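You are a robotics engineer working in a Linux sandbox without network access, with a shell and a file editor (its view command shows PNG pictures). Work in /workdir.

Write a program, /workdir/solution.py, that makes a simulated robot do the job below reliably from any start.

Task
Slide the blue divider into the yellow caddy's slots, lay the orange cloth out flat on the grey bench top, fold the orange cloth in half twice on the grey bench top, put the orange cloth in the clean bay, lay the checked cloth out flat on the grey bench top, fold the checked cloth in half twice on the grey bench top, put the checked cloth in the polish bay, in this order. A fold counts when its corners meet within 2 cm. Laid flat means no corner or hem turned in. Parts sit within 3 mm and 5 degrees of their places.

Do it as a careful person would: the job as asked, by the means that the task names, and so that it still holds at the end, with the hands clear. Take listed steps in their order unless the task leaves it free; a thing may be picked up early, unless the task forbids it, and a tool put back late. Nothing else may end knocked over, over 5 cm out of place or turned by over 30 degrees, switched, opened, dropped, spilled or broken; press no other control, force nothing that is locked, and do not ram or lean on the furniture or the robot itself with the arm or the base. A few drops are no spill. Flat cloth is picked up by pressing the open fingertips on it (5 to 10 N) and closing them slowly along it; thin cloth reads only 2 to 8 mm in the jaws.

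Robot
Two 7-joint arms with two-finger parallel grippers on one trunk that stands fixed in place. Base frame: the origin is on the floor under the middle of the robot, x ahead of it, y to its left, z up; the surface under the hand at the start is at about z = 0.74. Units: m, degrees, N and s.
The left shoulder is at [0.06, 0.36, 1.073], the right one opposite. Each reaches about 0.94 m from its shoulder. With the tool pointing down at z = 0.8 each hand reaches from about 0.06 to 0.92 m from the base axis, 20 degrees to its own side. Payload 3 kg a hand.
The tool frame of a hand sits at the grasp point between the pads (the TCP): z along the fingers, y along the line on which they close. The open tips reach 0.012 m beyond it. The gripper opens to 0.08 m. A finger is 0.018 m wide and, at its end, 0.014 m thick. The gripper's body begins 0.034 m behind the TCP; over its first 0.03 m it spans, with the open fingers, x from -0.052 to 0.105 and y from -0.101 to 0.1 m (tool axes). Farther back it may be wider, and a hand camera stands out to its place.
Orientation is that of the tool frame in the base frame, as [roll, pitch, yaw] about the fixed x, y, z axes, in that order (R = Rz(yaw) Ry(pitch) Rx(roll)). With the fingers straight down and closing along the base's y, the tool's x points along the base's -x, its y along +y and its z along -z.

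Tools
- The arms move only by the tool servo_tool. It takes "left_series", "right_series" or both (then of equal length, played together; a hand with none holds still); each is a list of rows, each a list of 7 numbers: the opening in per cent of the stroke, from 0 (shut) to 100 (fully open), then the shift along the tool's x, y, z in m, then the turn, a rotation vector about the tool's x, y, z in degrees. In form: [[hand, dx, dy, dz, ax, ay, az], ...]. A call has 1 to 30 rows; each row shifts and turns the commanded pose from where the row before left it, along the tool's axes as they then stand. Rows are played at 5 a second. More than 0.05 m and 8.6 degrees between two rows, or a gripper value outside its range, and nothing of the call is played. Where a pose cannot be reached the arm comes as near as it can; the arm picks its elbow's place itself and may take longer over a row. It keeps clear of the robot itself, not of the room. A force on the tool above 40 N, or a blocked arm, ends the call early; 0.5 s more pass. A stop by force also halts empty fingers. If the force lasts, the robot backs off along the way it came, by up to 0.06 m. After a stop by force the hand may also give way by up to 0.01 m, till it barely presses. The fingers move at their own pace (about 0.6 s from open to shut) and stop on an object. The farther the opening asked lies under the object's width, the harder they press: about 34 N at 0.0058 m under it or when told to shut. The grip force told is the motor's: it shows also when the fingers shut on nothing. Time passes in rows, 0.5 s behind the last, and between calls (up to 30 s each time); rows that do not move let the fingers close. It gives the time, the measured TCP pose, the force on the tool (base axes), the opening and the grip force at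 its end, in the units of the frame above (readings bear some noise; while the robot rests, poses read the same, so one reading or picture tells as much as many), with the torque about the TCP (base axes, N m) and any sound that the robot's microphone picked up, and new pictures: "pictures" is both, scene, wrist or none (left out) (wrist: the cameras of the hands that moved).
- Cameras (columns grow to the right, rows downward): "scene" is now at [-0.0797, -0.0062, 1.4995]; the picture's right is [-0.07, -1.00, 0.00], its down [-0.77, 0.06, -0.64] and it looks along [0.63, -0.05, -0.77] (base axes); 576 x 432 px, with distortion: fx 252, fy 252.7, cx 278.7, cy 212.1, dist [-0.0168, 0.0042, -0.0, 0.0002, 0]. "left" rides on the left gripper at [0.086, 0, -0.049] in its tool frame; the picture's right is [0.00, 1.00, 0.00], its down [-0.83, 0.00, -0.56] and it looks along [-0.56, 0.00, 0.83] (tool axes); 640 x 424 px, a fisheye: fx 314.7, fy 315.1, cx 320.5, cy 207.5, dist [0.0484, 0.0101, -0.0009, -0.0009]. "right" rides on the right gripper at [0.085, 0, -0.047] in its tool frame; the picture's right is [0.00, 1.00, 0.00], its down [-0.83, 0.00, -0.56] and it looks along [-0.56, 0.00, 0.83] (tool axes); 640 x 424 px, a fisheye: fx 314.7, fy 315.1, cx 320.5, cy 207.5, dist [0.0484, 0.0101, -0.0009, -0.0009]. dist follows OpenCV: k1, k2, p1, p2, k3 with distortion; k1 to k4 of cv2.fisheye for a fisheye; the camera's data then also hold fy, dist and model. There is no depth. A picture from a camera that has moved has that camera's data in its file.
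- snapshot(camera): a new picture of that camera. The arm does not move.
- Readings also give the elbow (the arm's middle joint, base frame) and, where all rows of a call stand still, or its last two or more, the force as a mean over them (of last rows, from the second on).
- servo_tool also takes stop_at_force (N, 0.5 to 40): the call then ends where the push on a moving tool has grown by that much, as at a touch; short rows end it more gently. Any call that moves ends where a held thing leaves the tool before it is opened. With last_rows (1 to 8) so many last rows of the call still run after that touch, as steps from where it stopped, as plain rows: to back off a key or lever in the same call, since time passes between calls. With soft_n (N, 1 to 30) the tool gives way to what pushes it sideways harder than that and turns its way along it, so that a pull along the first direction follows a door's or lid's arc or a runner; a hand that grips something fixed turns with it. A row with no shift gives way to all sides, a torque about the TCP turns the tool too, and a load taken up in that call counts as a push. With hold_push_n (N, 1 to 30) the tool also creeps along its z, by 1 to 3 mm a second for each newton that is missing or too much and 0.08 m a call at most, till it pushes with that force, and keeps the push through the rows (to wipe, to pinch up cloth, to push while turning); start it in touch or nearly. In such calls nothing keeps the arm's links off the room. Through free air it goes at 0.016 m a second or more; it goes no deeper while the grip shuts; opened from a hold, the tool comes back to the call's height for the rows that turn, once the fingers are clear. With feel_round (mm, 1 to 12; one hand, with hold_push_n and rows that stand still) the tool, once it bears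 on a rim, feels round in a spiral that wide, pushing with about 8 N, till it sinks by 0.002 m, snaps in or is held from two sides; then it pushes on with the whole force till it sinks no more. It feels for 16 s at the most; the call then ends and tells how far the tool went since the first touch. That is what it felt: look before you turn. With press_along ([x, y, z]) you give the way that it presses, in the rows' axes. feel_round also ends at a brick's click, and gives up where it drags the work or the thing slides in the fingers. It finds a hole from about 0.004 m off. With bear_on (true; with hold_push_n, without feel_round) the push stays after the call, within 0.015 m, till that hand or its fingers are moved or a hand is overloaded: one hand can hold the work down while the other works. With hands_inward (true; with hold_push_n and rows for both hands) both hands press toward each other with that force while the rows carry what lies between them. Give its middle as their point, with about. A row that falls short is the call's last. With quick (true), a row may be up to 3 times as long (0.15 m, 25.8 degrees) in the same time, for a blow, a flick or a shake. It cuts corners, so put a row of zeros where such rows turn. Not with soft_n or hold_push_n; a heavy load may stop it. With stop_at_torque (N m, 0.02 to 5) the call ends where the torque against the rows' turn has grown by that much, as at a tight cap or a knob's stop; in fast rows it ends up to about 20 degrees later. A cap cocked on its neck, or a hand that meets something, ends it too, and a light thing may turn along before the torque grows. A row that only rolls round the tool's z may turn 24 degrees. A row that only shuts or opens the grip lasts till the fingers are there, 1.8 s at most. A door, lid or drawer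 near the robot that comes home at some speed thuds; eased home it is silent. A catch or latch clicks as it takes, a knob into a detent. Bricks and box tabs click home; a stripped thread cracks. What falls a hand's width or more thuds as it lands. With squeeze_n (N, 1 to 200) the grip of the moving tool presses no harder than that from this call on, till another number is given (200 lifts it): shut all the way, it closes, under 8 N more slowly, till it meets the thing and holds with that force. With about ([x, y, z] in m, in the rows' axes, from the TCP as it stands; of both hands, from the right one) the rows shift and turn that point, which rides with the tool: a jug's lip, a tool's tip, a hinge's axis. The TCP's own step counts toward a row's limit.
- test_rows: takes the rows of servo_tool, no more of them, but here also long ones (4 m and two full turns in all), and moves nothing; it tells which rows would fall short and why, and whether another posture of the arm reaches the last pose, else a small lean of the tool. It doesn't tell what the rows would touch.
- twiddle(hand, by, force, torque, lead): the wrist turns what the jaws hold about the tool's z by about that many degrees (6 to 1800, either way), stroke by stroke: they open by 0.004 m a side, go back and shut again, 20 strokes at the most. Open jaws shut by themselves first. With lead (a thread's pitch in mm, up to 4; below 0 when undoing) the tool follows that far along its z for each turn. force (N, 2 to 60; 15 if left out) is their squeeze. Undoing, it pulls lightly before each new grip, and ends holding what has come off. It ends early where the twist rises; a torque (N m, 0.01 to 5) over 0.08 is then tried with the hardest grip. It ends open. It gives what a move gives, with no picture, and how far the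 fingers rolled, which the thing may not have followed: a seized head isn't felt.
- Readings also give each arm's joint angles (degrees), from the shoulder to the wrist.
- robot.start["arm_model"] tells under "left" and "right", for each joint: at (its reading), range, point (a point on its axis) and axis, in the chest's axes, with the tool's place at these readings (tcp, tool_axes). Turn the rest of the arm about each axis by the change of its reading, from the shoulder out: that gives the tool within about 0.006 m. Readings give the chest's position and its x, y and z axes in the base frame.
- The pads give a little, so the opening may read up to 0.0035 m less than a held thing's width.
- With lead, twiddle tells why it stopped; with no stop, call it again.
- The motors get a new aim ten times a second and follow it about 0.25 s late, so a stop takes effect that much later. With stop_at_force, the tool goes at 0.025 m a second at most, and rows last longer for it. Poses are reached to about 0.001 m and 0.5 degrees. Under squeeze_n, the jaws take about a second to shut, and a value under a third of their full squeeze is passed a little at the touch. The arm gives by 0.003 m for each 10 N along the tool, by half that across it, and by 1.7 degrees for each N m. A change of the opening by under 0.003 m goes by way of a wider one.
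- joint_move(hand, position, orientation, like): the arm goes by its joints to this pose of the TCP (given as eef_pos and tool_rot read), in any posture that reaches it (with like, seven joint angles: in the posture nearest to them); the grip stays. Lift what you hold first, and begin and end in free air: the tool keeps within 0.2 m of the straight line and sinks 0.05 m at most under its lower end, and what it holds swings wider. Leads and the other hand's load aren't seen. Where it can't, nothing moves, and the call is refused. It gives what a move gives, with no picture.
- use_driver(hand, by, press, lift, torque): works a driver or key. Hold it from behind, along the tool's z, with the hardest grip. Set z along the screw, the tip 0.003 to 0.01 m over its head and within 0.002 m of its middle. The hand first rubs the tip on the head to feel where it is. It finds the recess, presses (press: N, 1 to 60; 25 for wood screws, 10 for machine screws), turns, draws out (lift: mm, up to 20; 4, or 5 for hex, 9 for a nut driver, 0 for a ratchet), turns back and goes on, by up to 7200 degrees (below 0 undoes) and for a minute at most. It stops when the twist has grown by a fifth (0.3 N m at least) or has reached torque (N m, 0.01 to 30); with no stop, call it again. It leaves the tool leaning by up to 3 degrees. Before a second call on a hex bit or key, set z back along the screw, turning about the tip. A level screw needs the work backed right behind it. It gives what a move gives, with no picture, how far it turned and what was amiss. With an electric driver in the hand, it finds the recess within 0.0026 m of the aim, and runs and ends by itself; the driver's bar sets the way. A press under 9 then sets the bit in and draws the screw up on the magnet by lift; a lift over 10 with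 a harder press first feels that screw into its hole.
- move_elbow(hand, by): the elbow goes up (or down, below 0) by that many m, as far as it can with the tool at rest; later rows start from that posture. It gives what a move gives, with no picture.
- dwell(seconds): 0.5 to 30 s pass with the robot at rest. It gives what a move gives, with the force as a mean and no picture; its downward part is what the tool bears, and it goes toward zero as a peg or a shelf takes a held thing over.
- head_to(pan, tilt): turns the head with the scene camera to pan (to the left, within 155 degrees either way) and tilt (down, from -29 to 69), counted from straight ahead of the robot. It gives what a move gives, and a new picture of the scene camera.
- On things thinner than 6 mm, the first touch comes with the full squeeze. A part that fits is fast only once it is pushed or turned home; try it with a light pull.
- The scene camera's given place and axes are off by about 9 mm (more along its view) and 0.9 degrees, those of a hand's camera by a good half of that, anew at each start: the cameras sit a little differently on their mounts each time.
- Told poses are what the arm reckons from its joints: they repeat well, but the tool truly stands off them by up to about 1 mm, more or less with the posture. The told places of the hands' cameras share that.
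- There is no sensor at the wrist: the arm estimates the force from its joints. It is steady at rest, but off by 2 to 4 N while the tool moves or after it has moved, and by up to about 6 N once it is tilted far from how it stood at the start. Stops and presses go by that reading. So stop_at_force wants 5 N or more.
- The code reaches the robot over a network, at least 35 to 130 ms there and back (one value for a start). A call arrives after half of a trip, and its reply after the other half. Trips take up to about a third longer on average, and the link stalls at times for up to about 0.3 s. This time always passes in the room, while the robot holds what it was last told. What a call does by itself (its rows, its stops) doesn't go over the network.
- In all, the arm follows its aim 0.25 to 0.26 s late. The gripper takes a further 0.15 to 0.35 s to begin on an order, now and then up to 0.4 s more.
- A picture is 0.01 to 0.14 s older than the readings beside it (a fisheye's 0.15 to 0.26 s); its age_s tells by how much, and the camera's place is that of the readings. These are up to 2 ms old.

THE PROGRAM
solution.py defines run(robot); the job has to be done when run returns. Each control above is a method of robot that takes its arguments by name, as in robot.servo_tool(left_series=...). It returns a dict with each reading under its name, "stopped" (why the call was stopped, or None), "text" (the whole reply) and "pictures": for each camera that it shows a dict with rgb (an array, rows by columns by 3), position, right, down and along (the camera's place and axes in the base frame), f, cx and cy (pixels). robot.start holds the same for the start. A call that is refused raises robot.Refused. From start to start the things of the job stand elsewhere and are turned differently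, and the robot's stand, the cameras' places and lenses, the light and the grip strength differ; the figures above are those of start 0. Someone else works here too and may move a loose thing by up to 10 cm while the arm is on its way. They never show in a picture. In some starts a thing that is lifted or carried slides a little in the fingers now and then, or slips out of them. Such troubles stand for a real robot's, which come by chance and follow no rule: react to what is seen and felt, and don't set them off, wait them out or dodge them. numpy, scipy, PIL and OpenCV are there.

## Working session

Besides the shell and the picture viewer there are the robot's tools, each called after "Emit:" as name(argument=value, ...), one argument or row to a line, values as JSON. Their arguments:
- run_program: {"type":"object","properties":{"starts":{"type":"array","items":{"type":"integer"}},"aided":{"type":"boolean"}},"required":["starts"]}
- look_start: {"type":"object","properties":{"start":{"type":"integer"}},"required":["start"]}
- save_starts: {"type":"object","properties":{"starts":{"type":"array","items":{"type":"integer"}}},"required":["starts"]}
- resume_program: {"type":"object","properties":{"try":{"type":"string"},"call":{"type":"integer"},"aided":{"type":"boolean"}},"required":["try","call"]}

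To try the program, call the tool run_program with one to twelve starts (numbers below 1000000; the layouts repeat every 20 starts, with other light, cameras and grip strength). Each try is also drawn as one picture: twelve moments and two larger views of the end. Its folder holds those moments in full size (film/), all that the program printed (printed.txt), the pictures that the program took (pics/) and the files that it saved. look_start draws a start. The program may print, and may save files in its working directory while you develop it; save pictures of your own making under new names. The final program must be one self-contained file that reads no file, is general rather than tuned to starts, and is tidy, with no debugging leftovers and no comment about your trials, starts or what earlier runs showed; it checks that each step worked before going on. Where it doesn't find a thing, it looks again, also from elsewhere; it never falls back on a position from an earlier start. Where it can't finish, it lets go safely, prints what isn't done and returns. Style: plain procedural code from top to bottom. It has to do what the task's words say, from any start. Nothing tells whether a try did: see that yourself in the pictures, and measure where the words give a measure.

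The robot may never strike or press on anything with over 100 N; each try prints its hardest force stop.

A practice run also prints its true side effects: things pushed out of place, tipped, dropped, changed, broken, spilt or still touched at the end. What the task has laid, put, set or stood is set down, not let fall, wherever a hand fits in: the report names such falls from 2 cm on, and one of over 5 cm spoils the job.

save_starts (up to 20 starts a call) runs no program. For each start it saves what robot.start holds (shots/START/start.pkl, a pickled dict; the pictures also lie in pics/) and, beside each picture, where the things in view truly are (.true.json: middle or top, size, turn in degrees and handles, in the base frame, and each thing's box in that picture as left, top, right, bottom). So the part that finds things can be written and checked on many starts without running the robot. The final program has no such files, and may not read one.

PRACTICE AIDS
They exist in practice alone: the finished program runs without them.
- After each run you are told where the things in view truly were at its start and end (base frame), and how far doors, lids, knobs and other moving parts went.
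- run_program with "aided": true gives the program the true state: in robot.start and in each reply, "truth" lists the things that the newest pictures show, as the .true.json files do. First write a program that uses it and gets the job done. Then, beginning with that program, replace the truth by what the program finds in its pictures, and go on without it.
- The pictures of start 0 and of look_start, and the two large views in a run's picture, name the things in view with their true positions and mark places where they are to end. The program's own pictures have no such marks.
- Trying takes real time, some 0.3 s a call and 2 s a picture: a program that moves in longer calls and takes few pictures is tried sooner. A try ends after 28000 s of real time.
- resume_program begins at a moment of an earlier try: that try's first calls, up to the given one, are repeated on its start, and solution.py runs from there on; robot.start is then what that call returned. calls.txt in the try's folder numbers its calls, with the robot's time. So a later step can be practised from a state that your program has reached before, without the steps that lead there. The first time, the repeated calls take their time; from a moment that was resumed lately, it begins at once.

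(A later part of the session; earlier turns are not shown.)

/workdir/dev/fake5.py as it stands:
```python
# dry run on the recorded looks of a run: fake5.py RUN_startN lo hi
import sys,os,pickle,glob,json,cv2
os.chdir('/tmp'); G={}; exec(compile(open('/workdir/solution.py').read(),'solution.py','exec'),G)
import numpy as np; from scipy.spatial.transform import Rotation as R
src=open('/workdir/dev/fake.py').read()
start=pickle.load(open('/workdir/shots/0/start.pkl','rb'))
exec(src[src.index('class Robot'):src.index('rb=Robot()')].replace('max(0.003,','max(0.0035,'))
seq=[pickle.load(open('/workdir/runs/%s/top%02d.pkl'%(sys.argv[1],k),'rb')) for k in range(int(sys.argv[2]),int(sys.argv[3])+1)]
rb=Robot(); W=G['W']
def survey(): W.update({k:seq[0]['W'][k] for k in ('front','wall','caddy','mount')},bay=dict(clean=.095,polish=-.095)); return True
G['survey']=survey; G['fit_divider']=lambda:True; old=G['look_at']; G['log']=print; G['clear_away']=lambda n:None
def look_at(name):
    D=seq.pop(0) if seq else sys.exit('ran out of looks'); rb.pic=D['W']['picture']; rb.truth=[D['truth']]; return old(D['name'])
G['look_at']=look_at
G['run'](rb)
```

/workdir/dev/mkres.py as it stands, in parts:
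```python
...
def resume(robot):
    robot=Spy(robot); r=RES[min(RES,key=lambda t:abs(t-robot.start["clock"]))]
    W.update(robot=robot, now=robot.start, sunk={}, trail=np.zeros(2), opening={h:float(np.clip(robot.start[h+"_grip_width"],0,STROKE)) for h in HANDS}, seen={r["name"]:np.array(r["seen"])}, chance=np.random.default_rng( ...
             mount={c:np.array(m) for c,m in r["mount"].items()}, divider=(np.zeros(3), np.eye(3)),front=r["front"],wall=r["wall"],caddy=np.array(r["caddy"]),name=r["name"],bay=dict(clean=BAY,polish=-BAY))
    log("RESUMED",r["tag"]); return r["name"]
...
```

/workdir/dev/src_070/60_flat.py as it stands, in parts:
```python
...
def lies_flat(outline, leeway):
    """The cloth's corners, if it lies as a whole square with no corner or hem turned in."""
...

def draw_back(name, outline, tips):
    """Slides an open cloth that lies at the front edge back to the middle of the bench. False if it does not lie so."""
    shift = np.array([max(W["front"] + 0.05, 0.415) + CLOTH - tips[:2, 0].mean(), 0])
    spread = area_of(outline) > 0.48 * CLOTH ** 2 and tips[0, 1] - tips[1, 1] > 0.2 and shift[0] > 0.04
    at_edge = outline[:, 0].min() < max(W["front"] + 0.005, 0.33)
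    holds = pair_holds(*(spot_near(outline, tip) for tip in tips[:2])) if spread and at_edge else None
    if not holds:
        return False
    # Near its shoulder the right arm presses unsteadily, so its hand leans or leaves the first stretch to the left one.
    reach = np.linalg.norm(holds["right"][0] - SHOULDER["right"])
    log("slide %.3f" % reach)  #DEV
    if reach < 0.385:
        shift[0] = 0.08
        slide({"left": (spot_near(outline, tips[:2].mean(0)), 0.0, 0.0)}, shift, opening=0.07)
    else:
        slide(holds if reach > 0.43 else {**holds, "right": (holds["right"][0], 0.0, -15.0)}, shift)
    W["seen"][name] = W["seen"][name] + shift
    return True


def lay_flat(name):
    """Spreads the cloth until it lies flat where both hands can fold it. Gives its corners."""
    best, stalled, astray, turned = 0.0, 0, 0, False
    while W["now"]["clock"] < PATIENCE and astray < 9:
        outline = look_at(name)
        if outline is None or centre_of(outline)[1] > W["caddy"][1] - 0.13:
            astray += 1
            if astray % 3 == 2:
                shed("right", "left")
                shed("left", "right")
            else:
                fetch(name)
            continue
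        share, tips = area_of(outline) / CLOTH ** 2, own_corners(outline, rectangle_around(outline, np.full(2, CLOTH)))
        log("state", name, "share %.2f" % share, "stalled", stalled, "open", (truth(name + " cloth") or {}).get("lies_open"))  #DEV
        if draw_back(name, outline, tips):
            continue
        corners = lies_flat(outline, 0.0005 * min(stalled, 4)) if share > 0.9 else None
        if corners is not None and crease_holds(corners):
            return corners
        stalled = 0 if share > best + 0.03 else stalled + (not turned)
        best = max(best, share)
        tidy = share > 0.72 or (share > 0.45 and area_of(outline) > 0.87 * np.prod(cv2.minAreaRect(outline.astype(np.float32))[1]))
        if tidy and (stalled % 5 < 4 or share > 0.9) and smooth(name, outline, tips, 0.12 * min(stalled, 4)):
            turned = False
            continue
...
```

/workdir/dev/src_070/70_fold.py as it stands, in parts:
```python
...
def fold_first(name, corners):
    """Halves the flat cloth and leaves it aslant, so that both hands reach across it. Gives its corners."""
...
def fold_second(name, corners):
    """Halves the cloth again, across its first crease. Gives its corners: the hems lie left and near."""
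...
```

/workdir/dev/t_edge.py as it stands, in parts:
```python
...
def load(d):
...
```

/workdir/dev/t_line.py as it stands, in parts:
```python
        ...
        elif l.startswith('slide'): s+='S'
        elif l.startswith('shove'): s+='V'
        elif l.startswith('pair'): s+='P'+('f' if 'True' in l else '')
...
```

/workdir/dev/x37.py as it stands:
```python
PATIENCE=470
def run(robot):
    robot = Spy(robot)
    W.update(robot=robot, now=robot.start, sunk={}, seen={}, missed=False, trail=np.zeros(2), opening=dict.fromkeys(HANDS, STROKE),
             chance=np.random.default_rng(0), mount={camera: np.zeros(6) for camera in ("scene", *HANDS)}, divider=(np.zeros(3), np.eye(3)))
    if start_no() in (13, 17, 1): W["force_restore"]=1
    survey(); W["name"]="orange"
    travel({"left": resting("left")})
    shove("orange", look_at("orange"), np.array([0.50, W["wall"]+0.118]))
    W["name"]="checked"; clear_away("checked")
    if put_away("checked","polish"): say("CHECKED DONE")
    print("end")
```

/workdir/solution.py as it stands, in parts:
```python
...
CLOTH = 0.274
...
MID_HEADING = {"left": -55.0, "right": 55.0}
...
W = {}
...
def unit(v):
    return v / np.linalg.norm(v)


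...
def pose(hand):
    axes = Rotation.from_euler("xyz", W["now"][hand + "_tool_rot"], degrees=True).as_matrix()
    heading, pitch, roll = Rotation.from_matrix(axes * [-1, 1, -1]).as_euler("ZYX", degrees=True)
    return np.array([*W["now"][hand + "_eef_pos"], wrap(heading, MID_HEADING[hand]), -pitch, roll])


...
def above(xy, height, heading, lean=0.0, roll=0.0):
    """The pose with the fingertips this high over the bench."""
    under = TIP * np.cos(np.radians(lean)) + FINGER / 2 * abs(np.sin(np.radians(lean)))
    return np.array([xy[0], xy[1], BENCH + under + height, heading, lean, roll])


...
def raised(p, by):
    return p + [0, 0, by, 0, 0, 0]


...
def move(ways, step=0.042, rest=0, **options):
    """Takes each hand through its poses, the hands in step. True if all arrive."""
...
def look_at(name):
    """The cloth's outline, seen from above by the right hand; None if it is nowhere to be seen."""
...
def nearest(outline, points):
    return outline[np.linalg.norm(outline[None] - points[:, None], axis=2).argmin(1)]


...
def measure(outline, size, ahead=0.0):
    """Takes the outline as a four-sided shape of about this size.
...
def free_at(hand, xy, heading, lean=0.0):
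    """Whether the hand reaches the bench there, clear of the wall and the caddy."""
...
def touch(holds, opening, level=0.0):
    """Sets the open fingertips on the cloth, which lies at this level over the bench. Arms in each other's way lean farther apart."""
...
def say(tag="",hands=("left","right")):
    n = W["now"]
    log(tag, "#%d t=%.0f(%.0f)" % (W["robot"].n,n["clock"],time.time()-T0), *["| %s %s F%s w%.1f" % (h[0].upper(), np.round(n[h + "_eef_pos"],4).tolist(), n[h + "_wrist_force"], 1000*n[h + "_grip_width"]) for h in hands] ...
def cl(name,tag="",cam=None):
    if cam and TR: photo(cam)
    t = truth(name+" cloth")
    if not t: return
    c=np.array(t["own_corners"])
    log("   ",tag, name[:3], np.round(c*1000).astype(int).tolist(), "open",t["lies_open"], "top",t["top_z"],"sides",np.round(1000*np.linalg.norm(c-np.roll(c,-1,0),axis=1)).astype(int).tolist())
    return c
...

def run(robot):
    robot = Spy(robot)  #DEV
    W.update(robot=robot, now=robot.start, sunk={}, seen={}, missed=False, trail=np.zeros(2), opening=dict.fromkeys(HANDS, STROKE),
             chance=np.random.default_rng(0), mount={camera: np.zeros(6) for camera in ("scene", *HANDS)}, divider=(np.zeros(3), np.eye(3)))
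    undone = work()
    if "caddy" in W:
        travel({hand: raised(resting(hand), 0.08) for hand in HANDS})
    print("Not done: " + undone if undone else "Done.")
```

View /workdir/view/m.png

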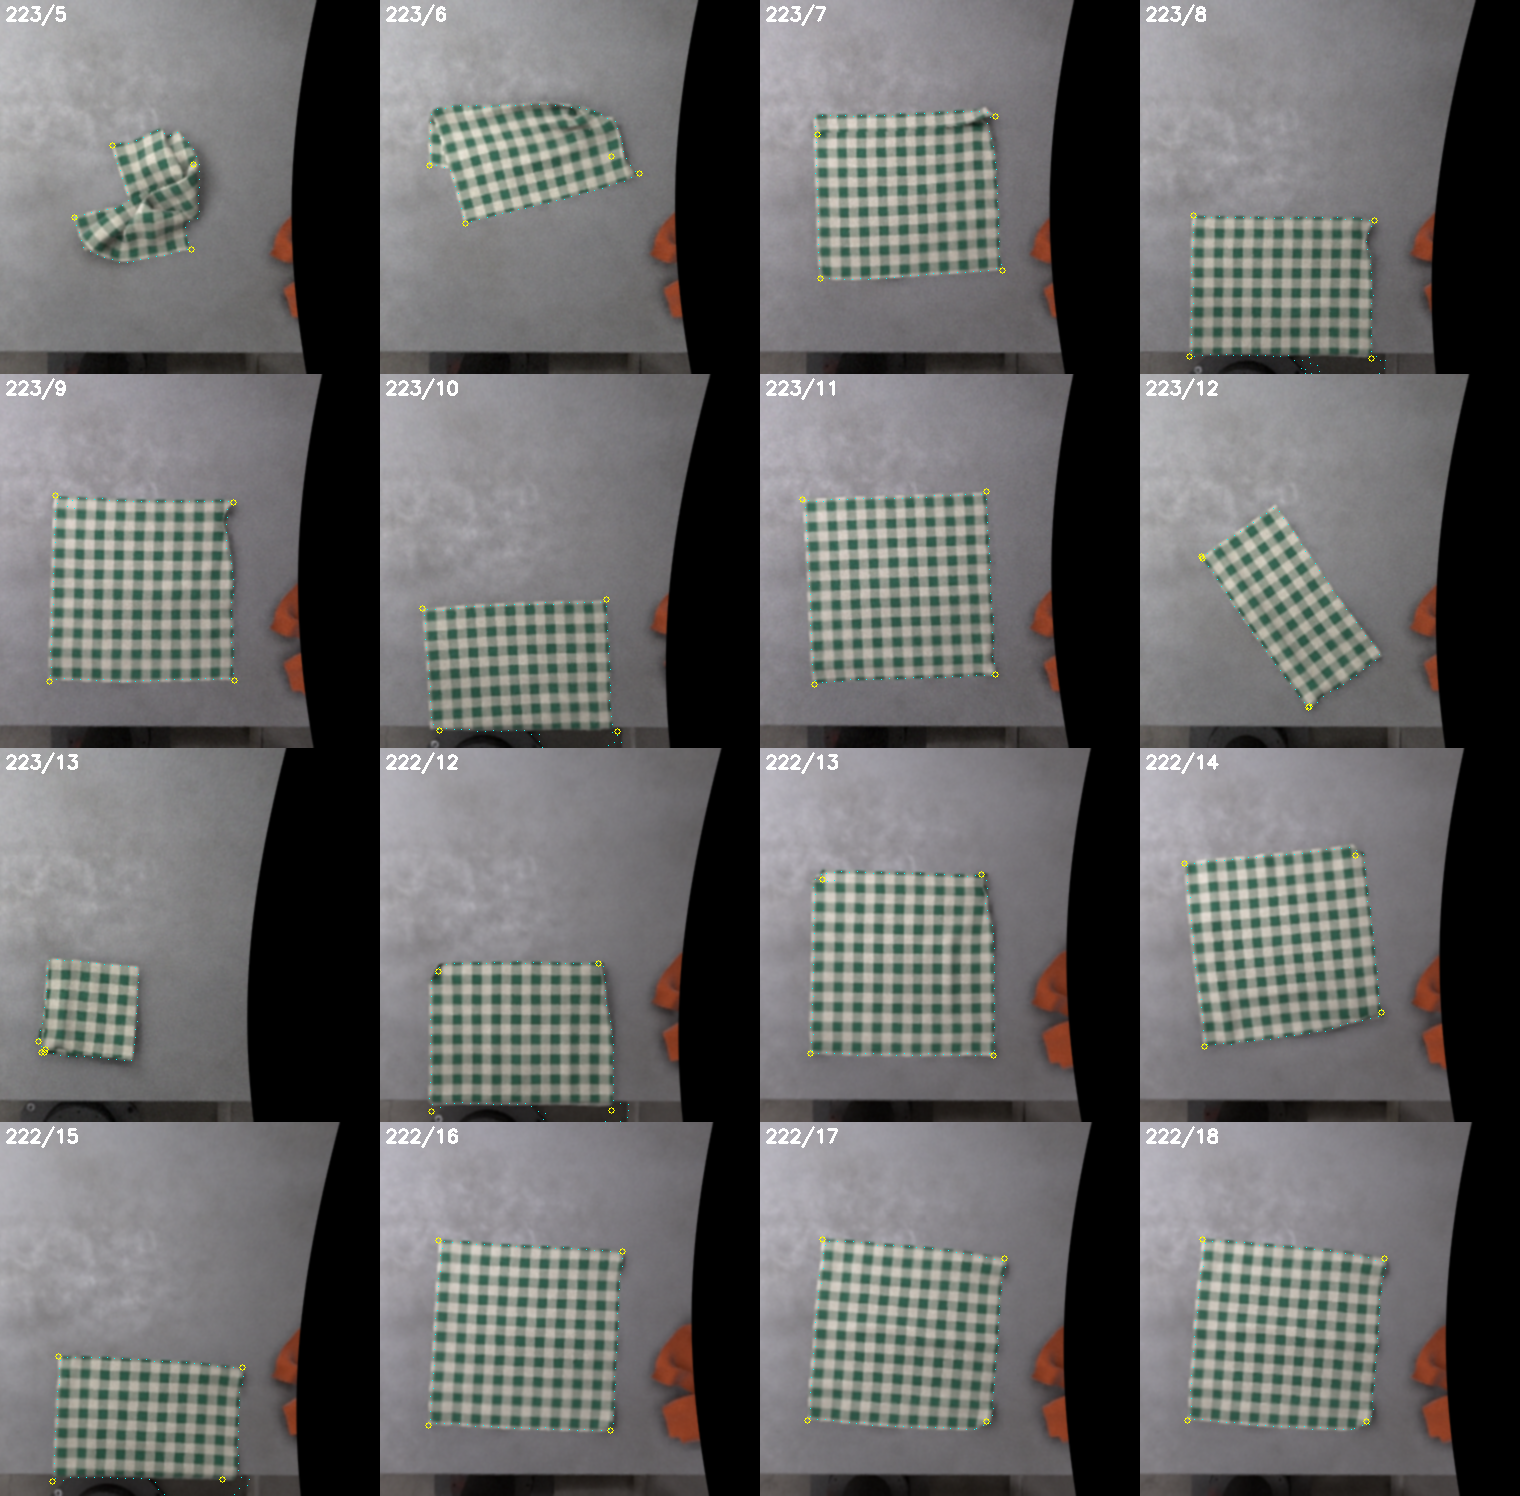

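```bash
cd /workdir && grep -h -A1 "^look1[1-9]" runs/070_start215/log.txt | sed 's/elb.*//' | cut -c1-150 | grep -v '^--'; echo;  grep -h -A1 "^look\(1[2-9]\|2\)" runs/070_start222/log.txt | sed 's/elb.*//' | cut -c1-150| grep -v '^--'; echo; grep -h -A1 "^look\(0[7-9]\|1\)" runs/070_start223/log.txt | sed 's/elb.*//' | cut -c1-150| grep -v '^--'; cat dev/res.py | cut -c1-300; cat dev/mkres.py
```

```text
look11 #98 t=216(667) 
    seen che [[691, -32, 741], [414, -40, 743], [425, -259, 741], [680, -291, 741]] open 0.94 top 0.76 sides [277, 219, 257, 259]
look12 #112 t=251(788) 
    seen che [[344, -46, 647], [524, -46, 741], [523, -317, 741], [326, -301, 659]] open 0.68 top 0.748 sides [203, 271, 214, 256]
look13 #120 t=270(824) 
    seen che [[418, -45, 741], [693, -47, 741], [694, -317, 741], [428, -310, 749]] open 0.98 top 0.749 sides [275, 270, 266, 265]
look14 #133 t=307(934) 
    seen che [[522, -31, 741], [336, -66, 650], [336, -329, 677], [533, -293, 741]] open 0.75 top 0.748 sides [210, 264, 210, 262]
look15 #141 t=326(965) 
    seen che [[679, -33, 741], [405, -61, 742], [430, -331, 742], [691, -294, 741]] open 1.0 top 0.746 sides [275, 271, 264, 261]
look16 #154 t=358(1049) 
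    seen che [[343, -32, 646], [525, -38, 741], [521, -311, 743], [330, -298, 656]] open 0.7 top 0.748 sides [205, 273, 210, 267]
look17 #162 t=376(1082) 
    seen che [[419, -31, 741], [695, -38, 741], [692, -311, 742], [426, -298, 750]] open 1.0 top 0.75 sides [276, 273, 266, 267]
look18 #175 t=405(1165) 
    seen che [[603, -53, 743], [600, -55, 741], [374, -215, 742], [390, -214, 753]] open 0.51 top 0.754 sides [4, 277, 19, 267]
look19 #189 t=440(1269) 
    seen che [[618, -81, 742], [616, -81, 741], [392, -228, 743], [408, -229, 754]] open 0.51 top 0.754 sides [2, 268, 19, 257]

look12 #114 t=271(863) 
    seen che [[553, -240, 755], [541, -1, 761], [331, 10, 680], [333, -260, 681]] open 0.78 top 0.761 sides [239, 225, 270, 233]
look13 #122 t=288(897) 
    seen che [[687, -245, 752], [680, -6, 750], [418, 11, 748], [416, -263, 749]] open 0.99 top 0.755 sides [239, 263, 274, 272]
look14 #128 t=303(930) 
    seen che [[480, -275, 753], [716, -236, 750], [703, 20, 747], [429, -9, 745]] open 0.98 top 0.754 sides [239, 256, 276, 271]
look15 #141 t=333(1018) 
    seen che [[508, -276, 741], [340, -247, 657], [338, 9, 645], [525, -1, 741]] open 0.67 top 0.75 sides [190, 256, 210, 276]
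look16 #147 t=348(1047) 
    seen che [[683, -276, 741], [414, -259, 741], [422, 14, 741], [699, -1, 741]] open 1.0 top 0.75 sides [270, 273, 277, 275]
look17 #155 t=375(1114) 
    seen che [[672, -280, 741], [428, -252, 741], [429, 16, 741], [701, -6, 741]] open 0.99 top 0.755 sides [246, 268, 273, 276]
look18 #157 t=377(1117) 
    seen che [[672, -280, 741], [428, -252, 741], [429, 16, 741], [701, -6, 741]] open 0.99 top 0.755 sides [246, 268, 273, 276]
look19 #170 t=411(1211) 
    seen che [[323, -258, 675], [525, -241, 756], [533, 24, 745], [334, 13, 657]] open 0.75 top 0.756 sides [218, 265, 218, 272]
look20 #176 t=426(1241) 
    seen che [[434, -259, 757], [683, -238, 750], [693, 23, 745], [416, 15, 744]] open 1.0 top 0.757 sides [250, 261, 277, 275]
look21 #189 t=461(1340) 
    seen che [[511, -283, 741], [340, -251, 658], [337, 6, 657], [529, -8, 741]] open 0.7 top 0.748 sides [193, 257, 210, 276]

look07 #62 t=138(451) 
    seen che [[701, -261, 761], [471, -272, 741], [458, 1, 742], [675, 5, 748]] open 0.89 top 0.761 sides [231, 273, 217, 268]
look08 #75 t=169(557) 
    seen che [[545, -260, 754], [339, -256, 674], [341, 17, 673], [553, 11, 741]] open 0.78 top 0.754 sides [221, 273, 223, 271]
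look09 #83 t=188(593) 
    seen che [[683, -258, 756], [416, -260, 741], [415, 18, 741], [694, 8, 741]] open 1.0 top 0.756 sides [267, 278, 279, 267]
look10 #96 t=218(688) 
    seen che [[340, -264, 668], [538, -248, 742], [524, 28, 741], [341, 3, 647]] open 0.73 top 0.746 sides [212, 276, 207, 268]
look11 #104 t=237(729) 
    seen che [[426, -261, 750], [700, -248, 742], [688, 28, 741], [410, 10, 741]] open 1.0 top 0.75 sides [274, 276, 279, 272]
look12 #115 t=263(820) 
    seen che [[377, -162, 752], [376, -161, 741], [603, -1, 741], [599, -2, 742]] open 0.51 top 0.752 sides [11, 278, 4, 274]
look13 #132 t=293(941) 
    seen che [[424, 24, 757], [419, 25, 743], [419, 29, 741], [436, 34, 741]] open 0.27 top 0.763 sides [15, 4, 18, 22]
RES={324.9: {'name': 'orange', 'front': 0.3445577459015988, 'wall': -0.5407753825571473, 'caddy': [0.575013676702579, 0.2508902042601809, 0.15635082637598666], 'mount': {'scene': [0.0, 0.0, 0.0, 0.0, 0.0, 0.0], 'left': [4.728518026531217, 1.6578787230045333, 0.35148123148788163, 0.11039069819646839,

import random,os
RND=random.Random(os.urandom(8))
def resume(robot):
    robot=Spy(robot); r=RES[min(RES,key=lambda t:abs(t-robot.start["clock"]))]
    W.update(robot=robot, now=robot.start, sunk={}, trail=np.zeros(2), opening={h:float(np.clip(robot.start[h+"_grip_width"],0,STROKE)) for h in HANDS}, seen={r["name"]:np.array(r["seen"])}, chance=np.random.default_rng(RND.randrange(10**6)),
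             mount={c:np.array(m) for c,m in r["mount"].items()}, divider=(np.zeros(3), np.eye(3)),front=r["front"],wall=r["wall"],caddy=np.array(r["caddy"]),name=r["name"],bay=dict(clean=BAY,polish=-BAY))
    log("RESUMED",r["tag"],OVER); return r["name"]
# embeds W of earlier looks (RUN:START:LOOK) so that resumed tries can go on
import sys,pickle,numpy as np,re
out={}
for a in sys.argv[1:]:
    r,s,k,*o=a.split(':'); d='/workdir/runs/%03d_start%s/'%(int(r),s)
    D=pickle.load(open(d+'top%02d.pkl'%int(k),'rb')); w=D['W']
    D['call']+=int(o[0]) if o else 0
    t=float([l for l in open(d+'calls.txt') if l.split()[0]==str(D['call'])][0].split()[1])
    out[t]=dict(name=D['name'],front=float(w['front']),wall=float(w['wall']),caddy=w['caddy'].tolist(),mount={c:m.tolist() for c,m in w['mount'].items()},seen=((D['outline'].min(0)+D['outline'].max(0))/2).tolist(),tag=a)
    print(a,'call',D['call'],t)
open('/workdir/dev/res.py','w').write('RES=%r\n'%out+'''
import random,os
RND=random.Random(os.urandom(8))
def resume(robot):
    robot=Spy(robot); r=RES[min(RES,key=lambda t:abs(t-robot.start["clock"]))]
    W.update(robot=robot, now=robot.start, sunk={}, trail=np.zeros(2), opening={h:float(np.clip(robot.start[h+"_grip_width"],0,STROKE)) for h in HANDS}, seen={r["name"]:np.array(r["seen"])}, chance=np.random.default_rng(RND.randrange(10**6)),
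             mount={c:np.array(m) for c,m in r["mount"].items()}, divider=(np.zeros(3), np.eye(3)),front=r["front"],wall=r["wall"],caddy=np.array(r["caddy"]),name=r["name"],bay=dict(clean=BAY,polish=-BAY))
    log("RESUMED",r["tag"]); return r["name"]
''')
```

```bash
cd /workdir && python3 - <<'EOF'
p='src/60_flat.py'; s=open(p).read()
s=s.replace('''def draw_back(name, outline, tips):''','''def brush(outline):
    """Brushes outward over the open cloth's blunt corners, just clear of it, which lays back those that curl up. False if there are none."""
    corners, brushed = measure(outline, np.full(2, CLOTH))[0], False
    for hand, corner, tip in zip(("left", "right", "right", "left"), corners, nearest(outline, corners)):
        inward = 0.048 * unit(corners.mean(0) - corner)
        free = [h for h in MID_HEADING[hand] + np.array([0, -90, 90]) if free_at(hand, corner, h) and free_at(hand, corner + inward, h)]
        if np.linalg.norm(tip - corner) > 0.005 and free and touch({hand: (corner + inward, free[0], 0.0)}, 0.0, level=0.003):
            move({hand: above(corner + 0.1 * inward, 0.004, free[0])}, step=0.007, rest=1)
            say("brushed %.1f" % (1000 * np.linalg.norm(tip - corner)), [hand]); cl(W["name"], "under", hand)  #DEV
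            move({hand: raised(pose(hand), 0.03)}, step=0.015)
            brushed = True
    return brushed


def draw_back(name, outline, tips):''')
open(p,'w').write(s)
open('dev/x38.py','w').write('''
def run(robot):
    name=resume(robot); W["missed"]=False
    o=look_at(name); lies_flat(o,0)
    brush(o)
    o=look_at(name); lies_flat(o,0)
    print("end")
''')
EOF
python3 dev/mkres.py 70:215:13 && ./build.sh dev ../dev/x38.py && sed -n 116,124p runs/070_start215/calls.txt | cut -c1-120
cat > dev/t_bl.py <<'EOF'
# per-corner bluntness against the true state of the corner
import sys,re,glob,pickle,os,numpy as np
os.chdir('/tmp'); G={}; exec(open('/workdir/solution.py').read(),G)
R=[]
for run in sys.argv[1].split(','):
  for f in sorted(glob.glob('/workdir/runs/%s_start*/top*.pkl'%run)):
    d=pickle.load(open(f,'rb')); o=d['outline']
    if o is None or not d['truth'] or G['area_of'](o)<0.93*0.274**2: continue
    q,bl,st=G['measure'](o,np.full(2,0.274)); c=np.array(d['truth']['own_corners'])
    for k in range(4):
        j=np.linalg.norm(c[:,:2]-q[k],axis=1).argmin()
        R.append((d['name']=='orange',1000*np.linalg.norm(G['nearest'](o,q)[k]-q[k]),1000*np.linalg.norm(c[j,:2]-q[k]),1000*c[j,2]-741))
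R=np.array(R); np.save('/tmp/bl.npy',R)
for col in (1,0):
  print('orange' if col else 'checked')
  for lo,hi in ((0,2),(2,3),(3,4),(4,5),(5,6),(6,7.5),(7.5,10),(10,50)):
    r=R[(R[:,0]==col)&(R[:,1]>=lo)&(R[:,1]<hi)]
    print(lo,hi,'n',len(r),'clean',((r[:,2]<8)&(r[:,3]<6)).sum(),'up small',((r[:,2]<8)&(r[:,3]>=6)).sum(),'up big',((r[:,2]>=8)&(r[:,3]>=2.5)).sum(),'under',((r[:,2]>=8)&(r[:,3]<2.5)).sum())
EOF
python3 dev/t_bl.py 067,069,070
```

```text
70:215:13 call 120 269.9
1541 ../solution.py
116 260.9 s servo_tool
117 265.2 s servo_tool
118 266.5 s servo_tool
119 269.9 s servo_tool
120 269.9 s snapshot
121 274.3 s servo_tool
122 275.9 s servo_tool
123 287.8 s servo_tool
124 289.3 s servo_tool
orange
0 2 n 61 clean 45 up small 13 up big 3 under 0
2 3 n 52 clean 40 up small 12 up big 0 under 0
3 4 n 49 clean 42 up small 7 up big 0 under 0
4 5 n 59 clean 46 up small 11 up big 0 under 2
5 6 n 26 clean 21 up small 4 up big 1 under 0
6 7.5 n 23 clean 17 up small 2 up big 1 under 3
7.5 10 n 20 clean 9 up small 1 up big 7 under 3
10 50 n 6 clean 0 up small 0 up big 4 under 2
checked
0 2 n 82 clean 57 up small 21 up big 3 under 1
2 3 n 75 clean 52 up small 21 up big 1 under 1
3 4 n 85 clean 68 up small 15 up big 1 under 1
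4 5 n 71 clean 54 up small 15 up big 2 under 0
5 6 n 60 clean 51 up small 8 up big 0 under 1
6 7.5 n 50 clean 32 up small 4 up big 14 under 0
7.5 10 n 47 clean 19 up small 3 up big 21 under 4
10 50 n 70 clean 8 up small 0 up big 38 under 24
```

Emit:
resume_program(
  try="070_start215",
  call=120,
  aided=true,
)

```text
start 215: the program ran to its end; ended at 294 s after 14 calls; force stops 0; side effects: none; picture: runs/071_start215/film.png
truly, at the start (base frame, m): blue divider middle [0.597, 0.384, 0.78], turned -73.0 degrees; orange cloth middle [0.512, -0.321, 0.758], its own corners [[0.488, -0.339, 0.741], [0.45, -0.256, 0.741], [0.538, -0.233, 0.741], [0.585, -0.401, 0.741]], 30% lying open; grey bench top top [0.745, 0.245, 0.74], turned 90.0 degrees; clean bay top [0.67, 0.2, 0.744], turned 180.0 degrees; checked cloth middle [0.738, -0.306, 0.757], its own corners [[0.794, -0.354, 0.744], [0.783, -0.243, 0.743], [0.73, -0.193, 0.744], [0.703, -0.367, 0.745]], 27% lying open; polish bay top [0.48, 0.2, 0.744], turned 180.0 degrees; yellow wiper caddy middle [0.575, 0.2, 0.767], turned 180.0 degrees; divider rest middle [0.597, 0.384, 0.751], turned -73.0 degrees
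truly, at the end (base frame, m): blue divider middle [0.597, 0.384, 0.78], turned -73.0 degrees; orange cloth middle [0.484, -0.471, 0.753], its own corners [[0.462, -0.481, 0.741], [0.413, -0.403, 0.743], [0.497, -0.364, 0.749], [0.587, -0.555, 0.741]], 34% lying open; grey bench top top [0.745, 0.245, 0.74], turned 90.0 degrees; clean bay top [0.67, 0.2, 0.744], turned 180.0 degrees; checked cloth middle [0.554, -0.181, 0.741], its own corners [[0.418, -0.044, 0.741], [0.693, -0.047, 0.741], [0.694, -0.317, 0.741], [0.422, -0.316, 0.748]], 99% lying open; polish bay top [0.48, 0.2, 0.744], turned 180.0 degrees; yellow wiper caddy middle [0.575, 0.2, 0.767], turned 180.0 degrees; divider rest middle [0.597, 0.384, 0.751], turned -73.0 degrees
end
```

```bash
cd /workdir; sed 's/elb.*//' runs/071_start215/log.txt | cut -c1-170
```

```text
RESUMED 70:215:13
look01 #2 t=272(701) 
    seen che [[418, -45, 741], [693, -47, 741], [694, -317, 741], [428, -310, 749]] open 0.98 top 0.749 sides [275, 270, 266, 265]
   flat? blunt 8.5 stray 2.9 [271. 274. 271. 271.] true [ 6.  3. 13.  2.]
touch #4 t=279(710) | R [0.4509, -0.2822, 0.7568] F[0.3, 1.9, 0.0] w0.0 
brushed 8.5 #5 t=282(716) | R [0.4191, -0.3118, 0.7555] F[0.8, 0.2, -0.3] w0.0 
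    under che [[418, -45, 741], [693, -47, 741], [694, -317, 741], [419, -318, 742]] open 0.99 top 0.746 sides [275, 270, 275, 273]
touch #9 t=287(727) | L [0.4499, -0.079, 0.7556] F[0.5, 0.0, 1.7] w0.0 
brushed 6.4 #10 t=289(733) | L [0.4197, -0.0478, 0.7564] F[1.6, 1.7, 1.5] w0.0 
    under che [[418, -45, 741], [693, -47, 741], [694, -317, 741], [422, -316, 748]] open 0.99 top 0.748 sides [275, 270, 272, 271]
look02 #14 t=294(743) 
    seen che [[418, -44, 741], [693, -47, 741], [694, -317, 741], [422, -316, 748]] open 0.99 top 0.748 sides [275, 270, 272, 272]
   flat? blunt 6.2 stray 3.0 [271. 274. 272. 271.] true [6. 4. 6. 2.]
```

```bash
cd /workdir && python3 - <<'EOF'
p='src/60_flat.py'; s=open(p).read()
s=s.replace("    best, stalled, astray, turned = 0.0, 0, 0, False\n","    best, stalled, astray, turned, brushed = 0.0, 0, 0, False, False\n")
s=s.replace('''        corners = lies_flat(outline, 0.0005''','''        brushed = not brushed and share > 0.94 and brush(outline)
        if brushed:
            continue
        corners = lies_flat(outline, 0.0005''')
s=s.replace("np.linalg.norm(tip - corner) > 0.005 and","np.linalg.norm(tip - corner) > 0.0055 and")
open(p,'w').write(s)
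open('dev/x38.py','w').write('''
def run(robot):
    name=resume(robot); W["missed"]=False
    o=look_at(name); q=measure(o,np.full(2,CLOTH))[0]
    corner=q[2]; inward=0.048*unit(q.mean(0)-corner)
    touch({"right":(corner+inward,55.0,0.0)},0.0,level=0.003)
    move({"right": above(corner+0.1*inward,0.004,55.0)},step=0.007,rest=1)
    move({"right": above(corner+0.1*inward,0.0,55.0)},step=0.002,rest=1)
    say("pressed"); cl(name,"pressed","right")
    W["now"]=W["robot"].dwell(seconds=8)
    move({"right": raised(pose("right"),0.03)},step=0.015)
    q=lies_flat(look_at(name),0.002)
    q=fold_first(name,q)
    q=None if q is None else fold_second(name,q)
    print("end")
''')
EOF
./build.sh dev ../dev/x38.py
```

```text
1552 ../solution.py
```

Emit:
resume_program(
  try="070_start215",
  call=120,
  aided=true,
)

```text
start 215: the program ran to its end; ended at 382 s after 55 calls; force stops 0; side effects: none; picture: runs/072_start215/film.png
truly, at the start (base frame, m): blue divider middle [0.597, 0.384, 0.78], turned -73.0 degrees; orange cloth middle [0.512, -0.321, 0.758], its own corners [[0.488, -0.339, 0.741], [0.45, -0.256, 0.741], [0.538, -0.233, 0.741], [0.585, -0.401, 0.741]], 30% lying open; grey bench top top [0.745, 0.245, 0.74], turned 90.0 degrees; clean bay top [0.67, 0.2, 0.744], turned 180.0 degrees; checked cloth middle [0.738, -0.306, 0.757], its own corners [[0.794, -0.354, 0.744], [0.783, -0.243, 0.743], [0.73, -0.193, 0.744], [0.703, -0.367, 0.745]], 27% lying open; polish bay top [0.48, 0.2, 0.744], turned 180.0 degrees; yellow wiper caddy middle [0.575, 0.2, 0.767], turned 180.0 degrees; divider rest middle [0.597, 0.384, 0.751], turned -73.0 degrees
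truly, at the end (base frame, m): blue divider middle [0.597, 0.384, 0.78], turned -73.0 degrees; orange cloth middle [0.484, -0.471, 0.753], its own corners [[0.462, -0.481, 0.741], [0.413, -0.403, 0.743], [0.497, -0.364, 0.749], [0.587, -0.555, 0.741]], 34% lying open; clean bay top [0.67, 0.2, 0.744], turned 180.0 degrees; checked cloth middle [0.484, -0.088, 0.744], its own corners [[0.44, -0.01, 0.741], [0.438, -0.011, 0.742], [0.406, -0.029, 0.741], [0.439, -0.016, 0.753]], 28% lying open; polish bay top [0.48, 0.2, 0.744], turned 180.0 degrees; yellow wiper caddy middle [0.575, 0.2, 0.767], turned 180.0 degrees; divider rest middle [0.597, 0.384, 0.751], turned -73.0 degrees
end
```

```bash
cd /workdir; sed 's/elb.*//' runs/072_start215/log.txt | cut -c1-170
```

```text
RESUMED 70:215:13
look01 #2 t=271(4) 
    seen che [[418, -45, 741], [693, -47, 741], [694, -317, 741], [428, -310, 749]] open 0.98 top 0.749 sides [275, 270, 266, 265]
touch #4 t=279(15) | R [0.4527, -0.2822, 0.7561] F[-0.2, 1.1, -0.3] w0.0 
pressed #6 t=282(26) | L [0.5202, 0.1592, 0.9113] F[-0.8, 1.1, 1.5] w80.0 | R [0.4209, -0.3128, 0.7538] F[-1.3, 1.2, 5.0] w0.0 
    pressed che [[418, -45, 741], [693, -47, 741], [694, -317, 741], [419, -319, 740]] open 0.99 top 0.746 sides [275, 270, 275, 274]
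look02 #11 t=295(61) 
    seen che [[418, -45, 741], [693, -47, 741], [694, -317, 741], [421, -317, 747]] open 0.99 top 0.747 sides [275, 270, 273, 272]
   flat? blunt 7.3 stray 4.0 [269. 269. 273. 273.] true [5. 6. 2. 3.]
touch #13 t=301(69) | L [0.5545, -0.0634, 0.7541] F[0.9, 2.7, 5.0] w43.8 | R [0.5558, -0.2991, 0.754] F[0.5, 0.8, 3.2] w44.2 
pinch #14 t=308(89) | L [0.5552, -0.0638, 0.7539] F[0.9, 3.9, 7.4] w2.2 | R [0.5569, -0.2987, 0.7538] F[1.4, 1.6, 8.7] w2.6 
    gathered che [[438, -44, 741], [675, -43, 741], [675, -321, 742], [441, -318, 747]] open 0.87 top 0.762 sides [237, 278, 234, 274]
hoisted #16 t=309(98) | L [0.554, -0.0633, 0.8891] F[-0.4, 1.2, 0.9] w2.2 | R [0.5549, -0.2996, 0.8892] F[0.6, 0.9, 0.1] w2.6 
out #17 t=313(113) | L [0.3078, -0.0557, 0.798] F[0.2, -0.8, -0.3] w2.2 | R [0.3093, -0.2897, 0.7959] F[-0.3, 1.8, 0.9] w2.6 
laid #18 t=317(137) | L [0.6529, -0.1644, 0.7625] F[0.0, 0.4, 0.8] w2.2 | R [0.461, -0.2987, 0.7619] F[0.3, 2.8, 0.8] w2.6 
look03 #22 t=323(152) 
    seen che [[601, -56, 742], [599, -55, 741], [374, -216, 741], [379, -214, 752]] open 0.51 top 0.754 sides [2, 277, 12, 273]
FOLDED True blunt 7 stray 4 quad [134. 271. 136. 282.] PAIRS [  2.  12. 272. 273. 277. 278.]
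   SHORT [[0.002, 0.014, 0.049, 1.169, 0.721, 0.3], [0.002, 0.0, 0.044, 0.331, 0.079, 0.2]] head pan, tilt: [-8.0, 46.9]
touch #25 t=330(165) | L [0.4994, -0.1538, 0.757] F[0.5, 0.9, 4.0] w43.8 | R [0.5591, -0.2351, 0.7562] F[0.2, 1.0, 1.5] w43.5 
pinch #27 t=336(186) | R [0.5606, -0.2347, 0.7563] F[0.7, 2.1, 13.3] w3.5 
    gathered che [[610, -78, 742], [608, -76, 741], [386, -230, 741], [392, -227, 752]] open 0.46 top 0.761 sides [3, 270, 13, 264]
dragged #29 t=338(197) | L [0.5174, -0.1774, 0.7617] F[0.1, 1.3, 0.6] w43.8 | R [0.5748, -0.2594, 0.7805] F[-0.4, 1.1, -1.0] w3.2 
    dragged che [[609, -102, 742], [606, -100, 741], [405, -234, 741], [412, -232, 752]] open 0.44 top 0.785 sides [4, 242, 13, 236]
pinch #31 t=342(214) | L [0.5179, -0.1787, 0.764] F[2.6, 1.3, 4.8] w2.6 
    closed che [[597, -104, 743], [601, -101, 741], [406, -234, 741], [420, -220, 752]] open 0.42 top 0.786 sides [5, 236, 23, 212]
RESTORED
look04 #37 t=351(247) 
    seen che [[611, -89, 742], [606, -88, 741], [387, -251, 741], [400, -236, 753]] open 0.5 top 0.755 sides [5, 273, 23, 257]
FOLDED True blunt 8 stray 4 quad [134. 268. 135. 281.] PAIRS [  5.  23. 254. 257. 273. 276.]
   SHORT [[0.001, 0.022, 0.051, 2.188, 0.819, 0.2], [0.001, 0.0, 0.045, 0.012, 0.319, 0.1]] head pan, tilt: [-8.0, 46.9]
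touch #40 t=359(257) | L [0.5109, -0.1867, 0.7572] F[0.5, 2.1, 6.4] w43.8 | R [0.57, -0.2683, 0.7562] F[-0.8, 0.2, 2.5] w44.2 
pinch #42 t=363(272) | R [0.5726, -0.2679, 0.7559] F[-0.7, 0.6, 13.3] w2.9 
    gathered che [[617, -99, 742], [612, -96, 741], [396, -263, 741], [407, -248, 752]] open 0.49 top 0.76 sides [6, 273, 22, 258]
dragged #44 t=365(283) | L [0.529, -0.2108, 0.7612] F[1.7, -0.3, 0.8] w43.8 | R [0.5851, -0.2929, 0.78] F[0.5, 0.1, 0.7] w2.9 
    dragged che [[612, -124, 742], [607, -121, 741], [413, -261, 741], [427, -248, 752]] open 0.45 top 0.78 sides [6, 239, 22, 223]
pinch #46 t=369(299) | L [0.5284, -0.2109, 0.7616] F[0.7, 0.5, 2.9] w3.5 
    closed che [[585, -129, 742], [581, -127, 742], [418, -256, 741], [443, -234, 759]] open 0.4 top 0.781 sides [4, 208, 38, 177]
hoisted #48 t=371(310) | L [0.5298, -0.2119, 0.8936] F[1.8, 0.3, 1.5] w3.5 | R [0.5873, -0.2934, 0.8928] F[0.1, 0.3, -0.2] w2.9 
    hang che [[506, -198, 781], [505, -203, 777], [504, -203, 752], [482, -218, 794]] open 0.09 top 0.91 sides [6, 25, 50, 34]
out #50 t=374(334) | L [0.3083, -0.0558, 0.8066] F[1.1, -0.8, -0.9] w3.5 | R [0.3106, -0.1551, 0.8082] F[-0.3, 2.1, 1.4] w2.9 
laid #51 t=376(349) | L [0.5303, -0.0564, 0.7818] F[0.8, -0.6, -0.6] w3.5 | R [0.5306, -0.1561, 0.7815] F[-1.0, 1.4, 1.1] w2.9 
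look05 #55 t=382(364) 
    seen che [[440, -10, 741], [438, -11, 742], [406, -29, 741], [439, -16, 753]] open 0.28 top 0.76 sides [2, 37, 37, 13]
FOLDED False blunt 21 stray 14 quad [139. 136. 142. 166.] PAIRS [ 2. 12. 13. 37. 37. 39.]
```

```bash
cd /workdir && sed -i "s/        elif l.startswith('shove'): s+='V'/        elif l.startswith('shove'): s+='V'\n        elif l.startswith('brushed'): s+='b'/" dev/t_line.py && sed -i '/force_restore/d' dev/x37.py && sed -i '/force_restore/d' src/70_fold.py && sed -i 's/PATIENCE=470/PATIENCE=440/' dev/x37.py && ./build.sh dev && python3 dev/fake5.py 070_start215 9 20 2>&1 | cut -c1-110 | grep -v "seen\|under" | head -50; ./build.sh dev ../dev/x37.py
```

```text
1564 ../solution.py
DIVIDER DONE #0 t=0(0) | L [0.543, 0.2934, 0.9866] F[0.0, 0.0, 0.0] w79.9 | R [0.6046, -0.2521, 1.0018] F[0.0,
look01 #2 t=4(0) elb 0.25 [7, 6, 5, 122, -1, 52, 12]
state orange share 0.78 stalled 0 open None
hems [30. 35. 36. 31.] [25. 36. 28. 32.]
try hem 0 off true None
touch #4 t=9(0) | L [0.6688, -0.0603, 0.753] F[0.0, 0.0, 0.0] w46.0 | R [0.6631, -0.2679, 0.753] F[0.0, 0.0, 0
pinch #5 t=12(0) | L [0.6688, -0.0603, 0.7506] F[0.0, 0.0, 0.0] w3.5 | R [0.6631, -0.2679, 0.7506] F[0.0, 0.0,
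taut 0.244 #8 t=18(0) | L [0.58, -0.0554, 1.022] F[0.0, 0.0, 0.0] w3.5 | R [0.58, -0.2994, 1.022] F[0.0, 0.0, 
lay away False True
out #9 t=22(0) | L [0.3092, -0.0554, 0.797] F[0.0, 0.0, 0.0] w3.5 | R [0.3092, -0.2954, 0.797] F[0.0, 0.0, 0.0
laid #10 t=25(0) | L [0.69, -0.0554, 0.762] F[0.0, 0.0, 0.0] w3.5 | R [0.69, -0.2954, 0.762] F[0.0, 0.0, 0.0] 
hem 0
look02 #14 t=31(0) elb 0.25 [7, 6, 5, 122, -1, 52, 12]
state orange share 0.74 stalled 0 open None
slide 0.485
touch #16 t=35(0) | L [0.5362, -0.0465, 0.753] F[0.0, 0.0, 0.0] w20.0 | R [0.5389, -0.2814, 0.753] F[0.0, 0.0,
slid #17 t=40(0) | L [0.6757, -0.0465, 0.7515] F[0.0, 0.0, 0.0] w20.0 | R [0.6783, -0.2814, 0.7515] F[0.0, 0.0
look03 #20 t=45(0) elb 0.25 [7, 6, 5, 122, -1, 52, 12]
state orange share 0.93 stalled 0 open None
   flat? blunt 15.7 stray 5.3 [277. 273. 238. 272.] true None
hems [18.  7. 38.  4.] [10. 12. 44. 12.]
try hem 0 off true None
touch #22 t=50(0) | L [0.6541, -0.0532, 0.753] F[0.0, 0.0, 0.0] w46.0 | R [0.6572, -0.2732, 0.753] F[0.0, 0.0,
pinch #23 t=53(0) | L [0.6541, -0.0532, 0.7506] F[0.0, 0.0, 0.0] w3.5 | R [0.6572, -0.2732, 0.7506] F[0.0, 0.0
taut 0.244 #26 t=58(0) | L [0.58, -0.0554, 1.022] F[0.0, 0.0, 0.0] w3.5 | R [0.58, -0.2994, 1.022] F[0.0, 0.0,
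lay toward False True
at edge #28 t=64(0) | L [0.3562, -0.0554, 0.792] F[0.0, 0.0, 0.0] w3.5 | R [0.3562, -0.2954, 0.792] F[0.0, 0.0
hem 0
look04 #33 t=71(0) elb 0.25 [7, 6, 5, 122, -1, 52, 12]
state orange share 0.67 stalled 0 open None
slide 0.451
touch #35 t=76(1) | L [0.505, -0.0621, 0.753] F[0.0, 0.0, 0.0] w20.0 | R [0.5072, -0.3021, 0.753] F[0.0, 0.0, 
slid #36 t=81(1) | L [0.6759, -0.0621, 0.7515] F[0.0, 0.0, 0.0] w20.0 | R [0.6781, -0.3021, 0.7515] F[0.0, 0.0
look05 #39 t=85(1) elb 0.25 [7, 6, 5, 122, -1, 52, 12]
state orange share 0.98 stalled 0 open None
touch #41 t=90(1) | R [0.4498, -0.2822, 0.756] F[0.0, 0.0, 0.0] w3.5 elb 0.25 [7, 6, 5, 122, -1, 52, 12]
brushed 9.0 #42 t=92(1) | R [0.419, -0.3125, 0.756] F[0.0, 0.0, 0.0] w3.5 elb 0.25 [7, 6, 5, 122, -1, 52, 12]
touch #46 t=98(1) | L [0.4514, -0.0785, 0.756] F[0.0, 0.0, 0.0] w3.5 elb 0.25 [7, 6, 5, 122, -1, 52, 12]
brushed 7.2 #47 t=100(1) | L [0.4211, -0.0477, 0.756] F[0.0, 0.0, 0.0] w3.5 elb 0.25 [7, 6, 5, 122, -1, 52, 12
look06 #51 t=105(1) elb 0.25 [7, 6, 5, 122, -1, 52, 12]
state orange share 0.73 stalled 0 open None
slide 0.476
touch #53 t=109(1) | L [0.5079, -0.0508, 0.753] F[0.0, 0.0, 0.0] w20.0 | R [0.5295, -0.2832, 0.753] F[0.0, 0.0
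slid #54 t=114(1) | L [0.6662, -0.0508, 0.7515] F[0.0, 0.0, 0.0] w20.0 | R [0.6878, -0.2832, 0.7515] F[0.0, 0.
look07 #57 t=119(1) elb 0.25 [7, 6, 5, 122, -1, 52, 12]
state orange share 0.98 stalled 0 open None
   flat? blunt 10.3 stray 3.3 [270. 274. 274. 270.] true None
hems [16.  6.  9.  7.] [ 8. 12. 15. 12.]
try hem 0 off true None
touch #59 t=124(1) | L [0.6429, -0.0574, 0.753] F[0.0, 0.0, 0.0] w46.0 | R [0.6638, -0.2787, 0.753] F[0.0, 0.0
1547 ../solution.py
```

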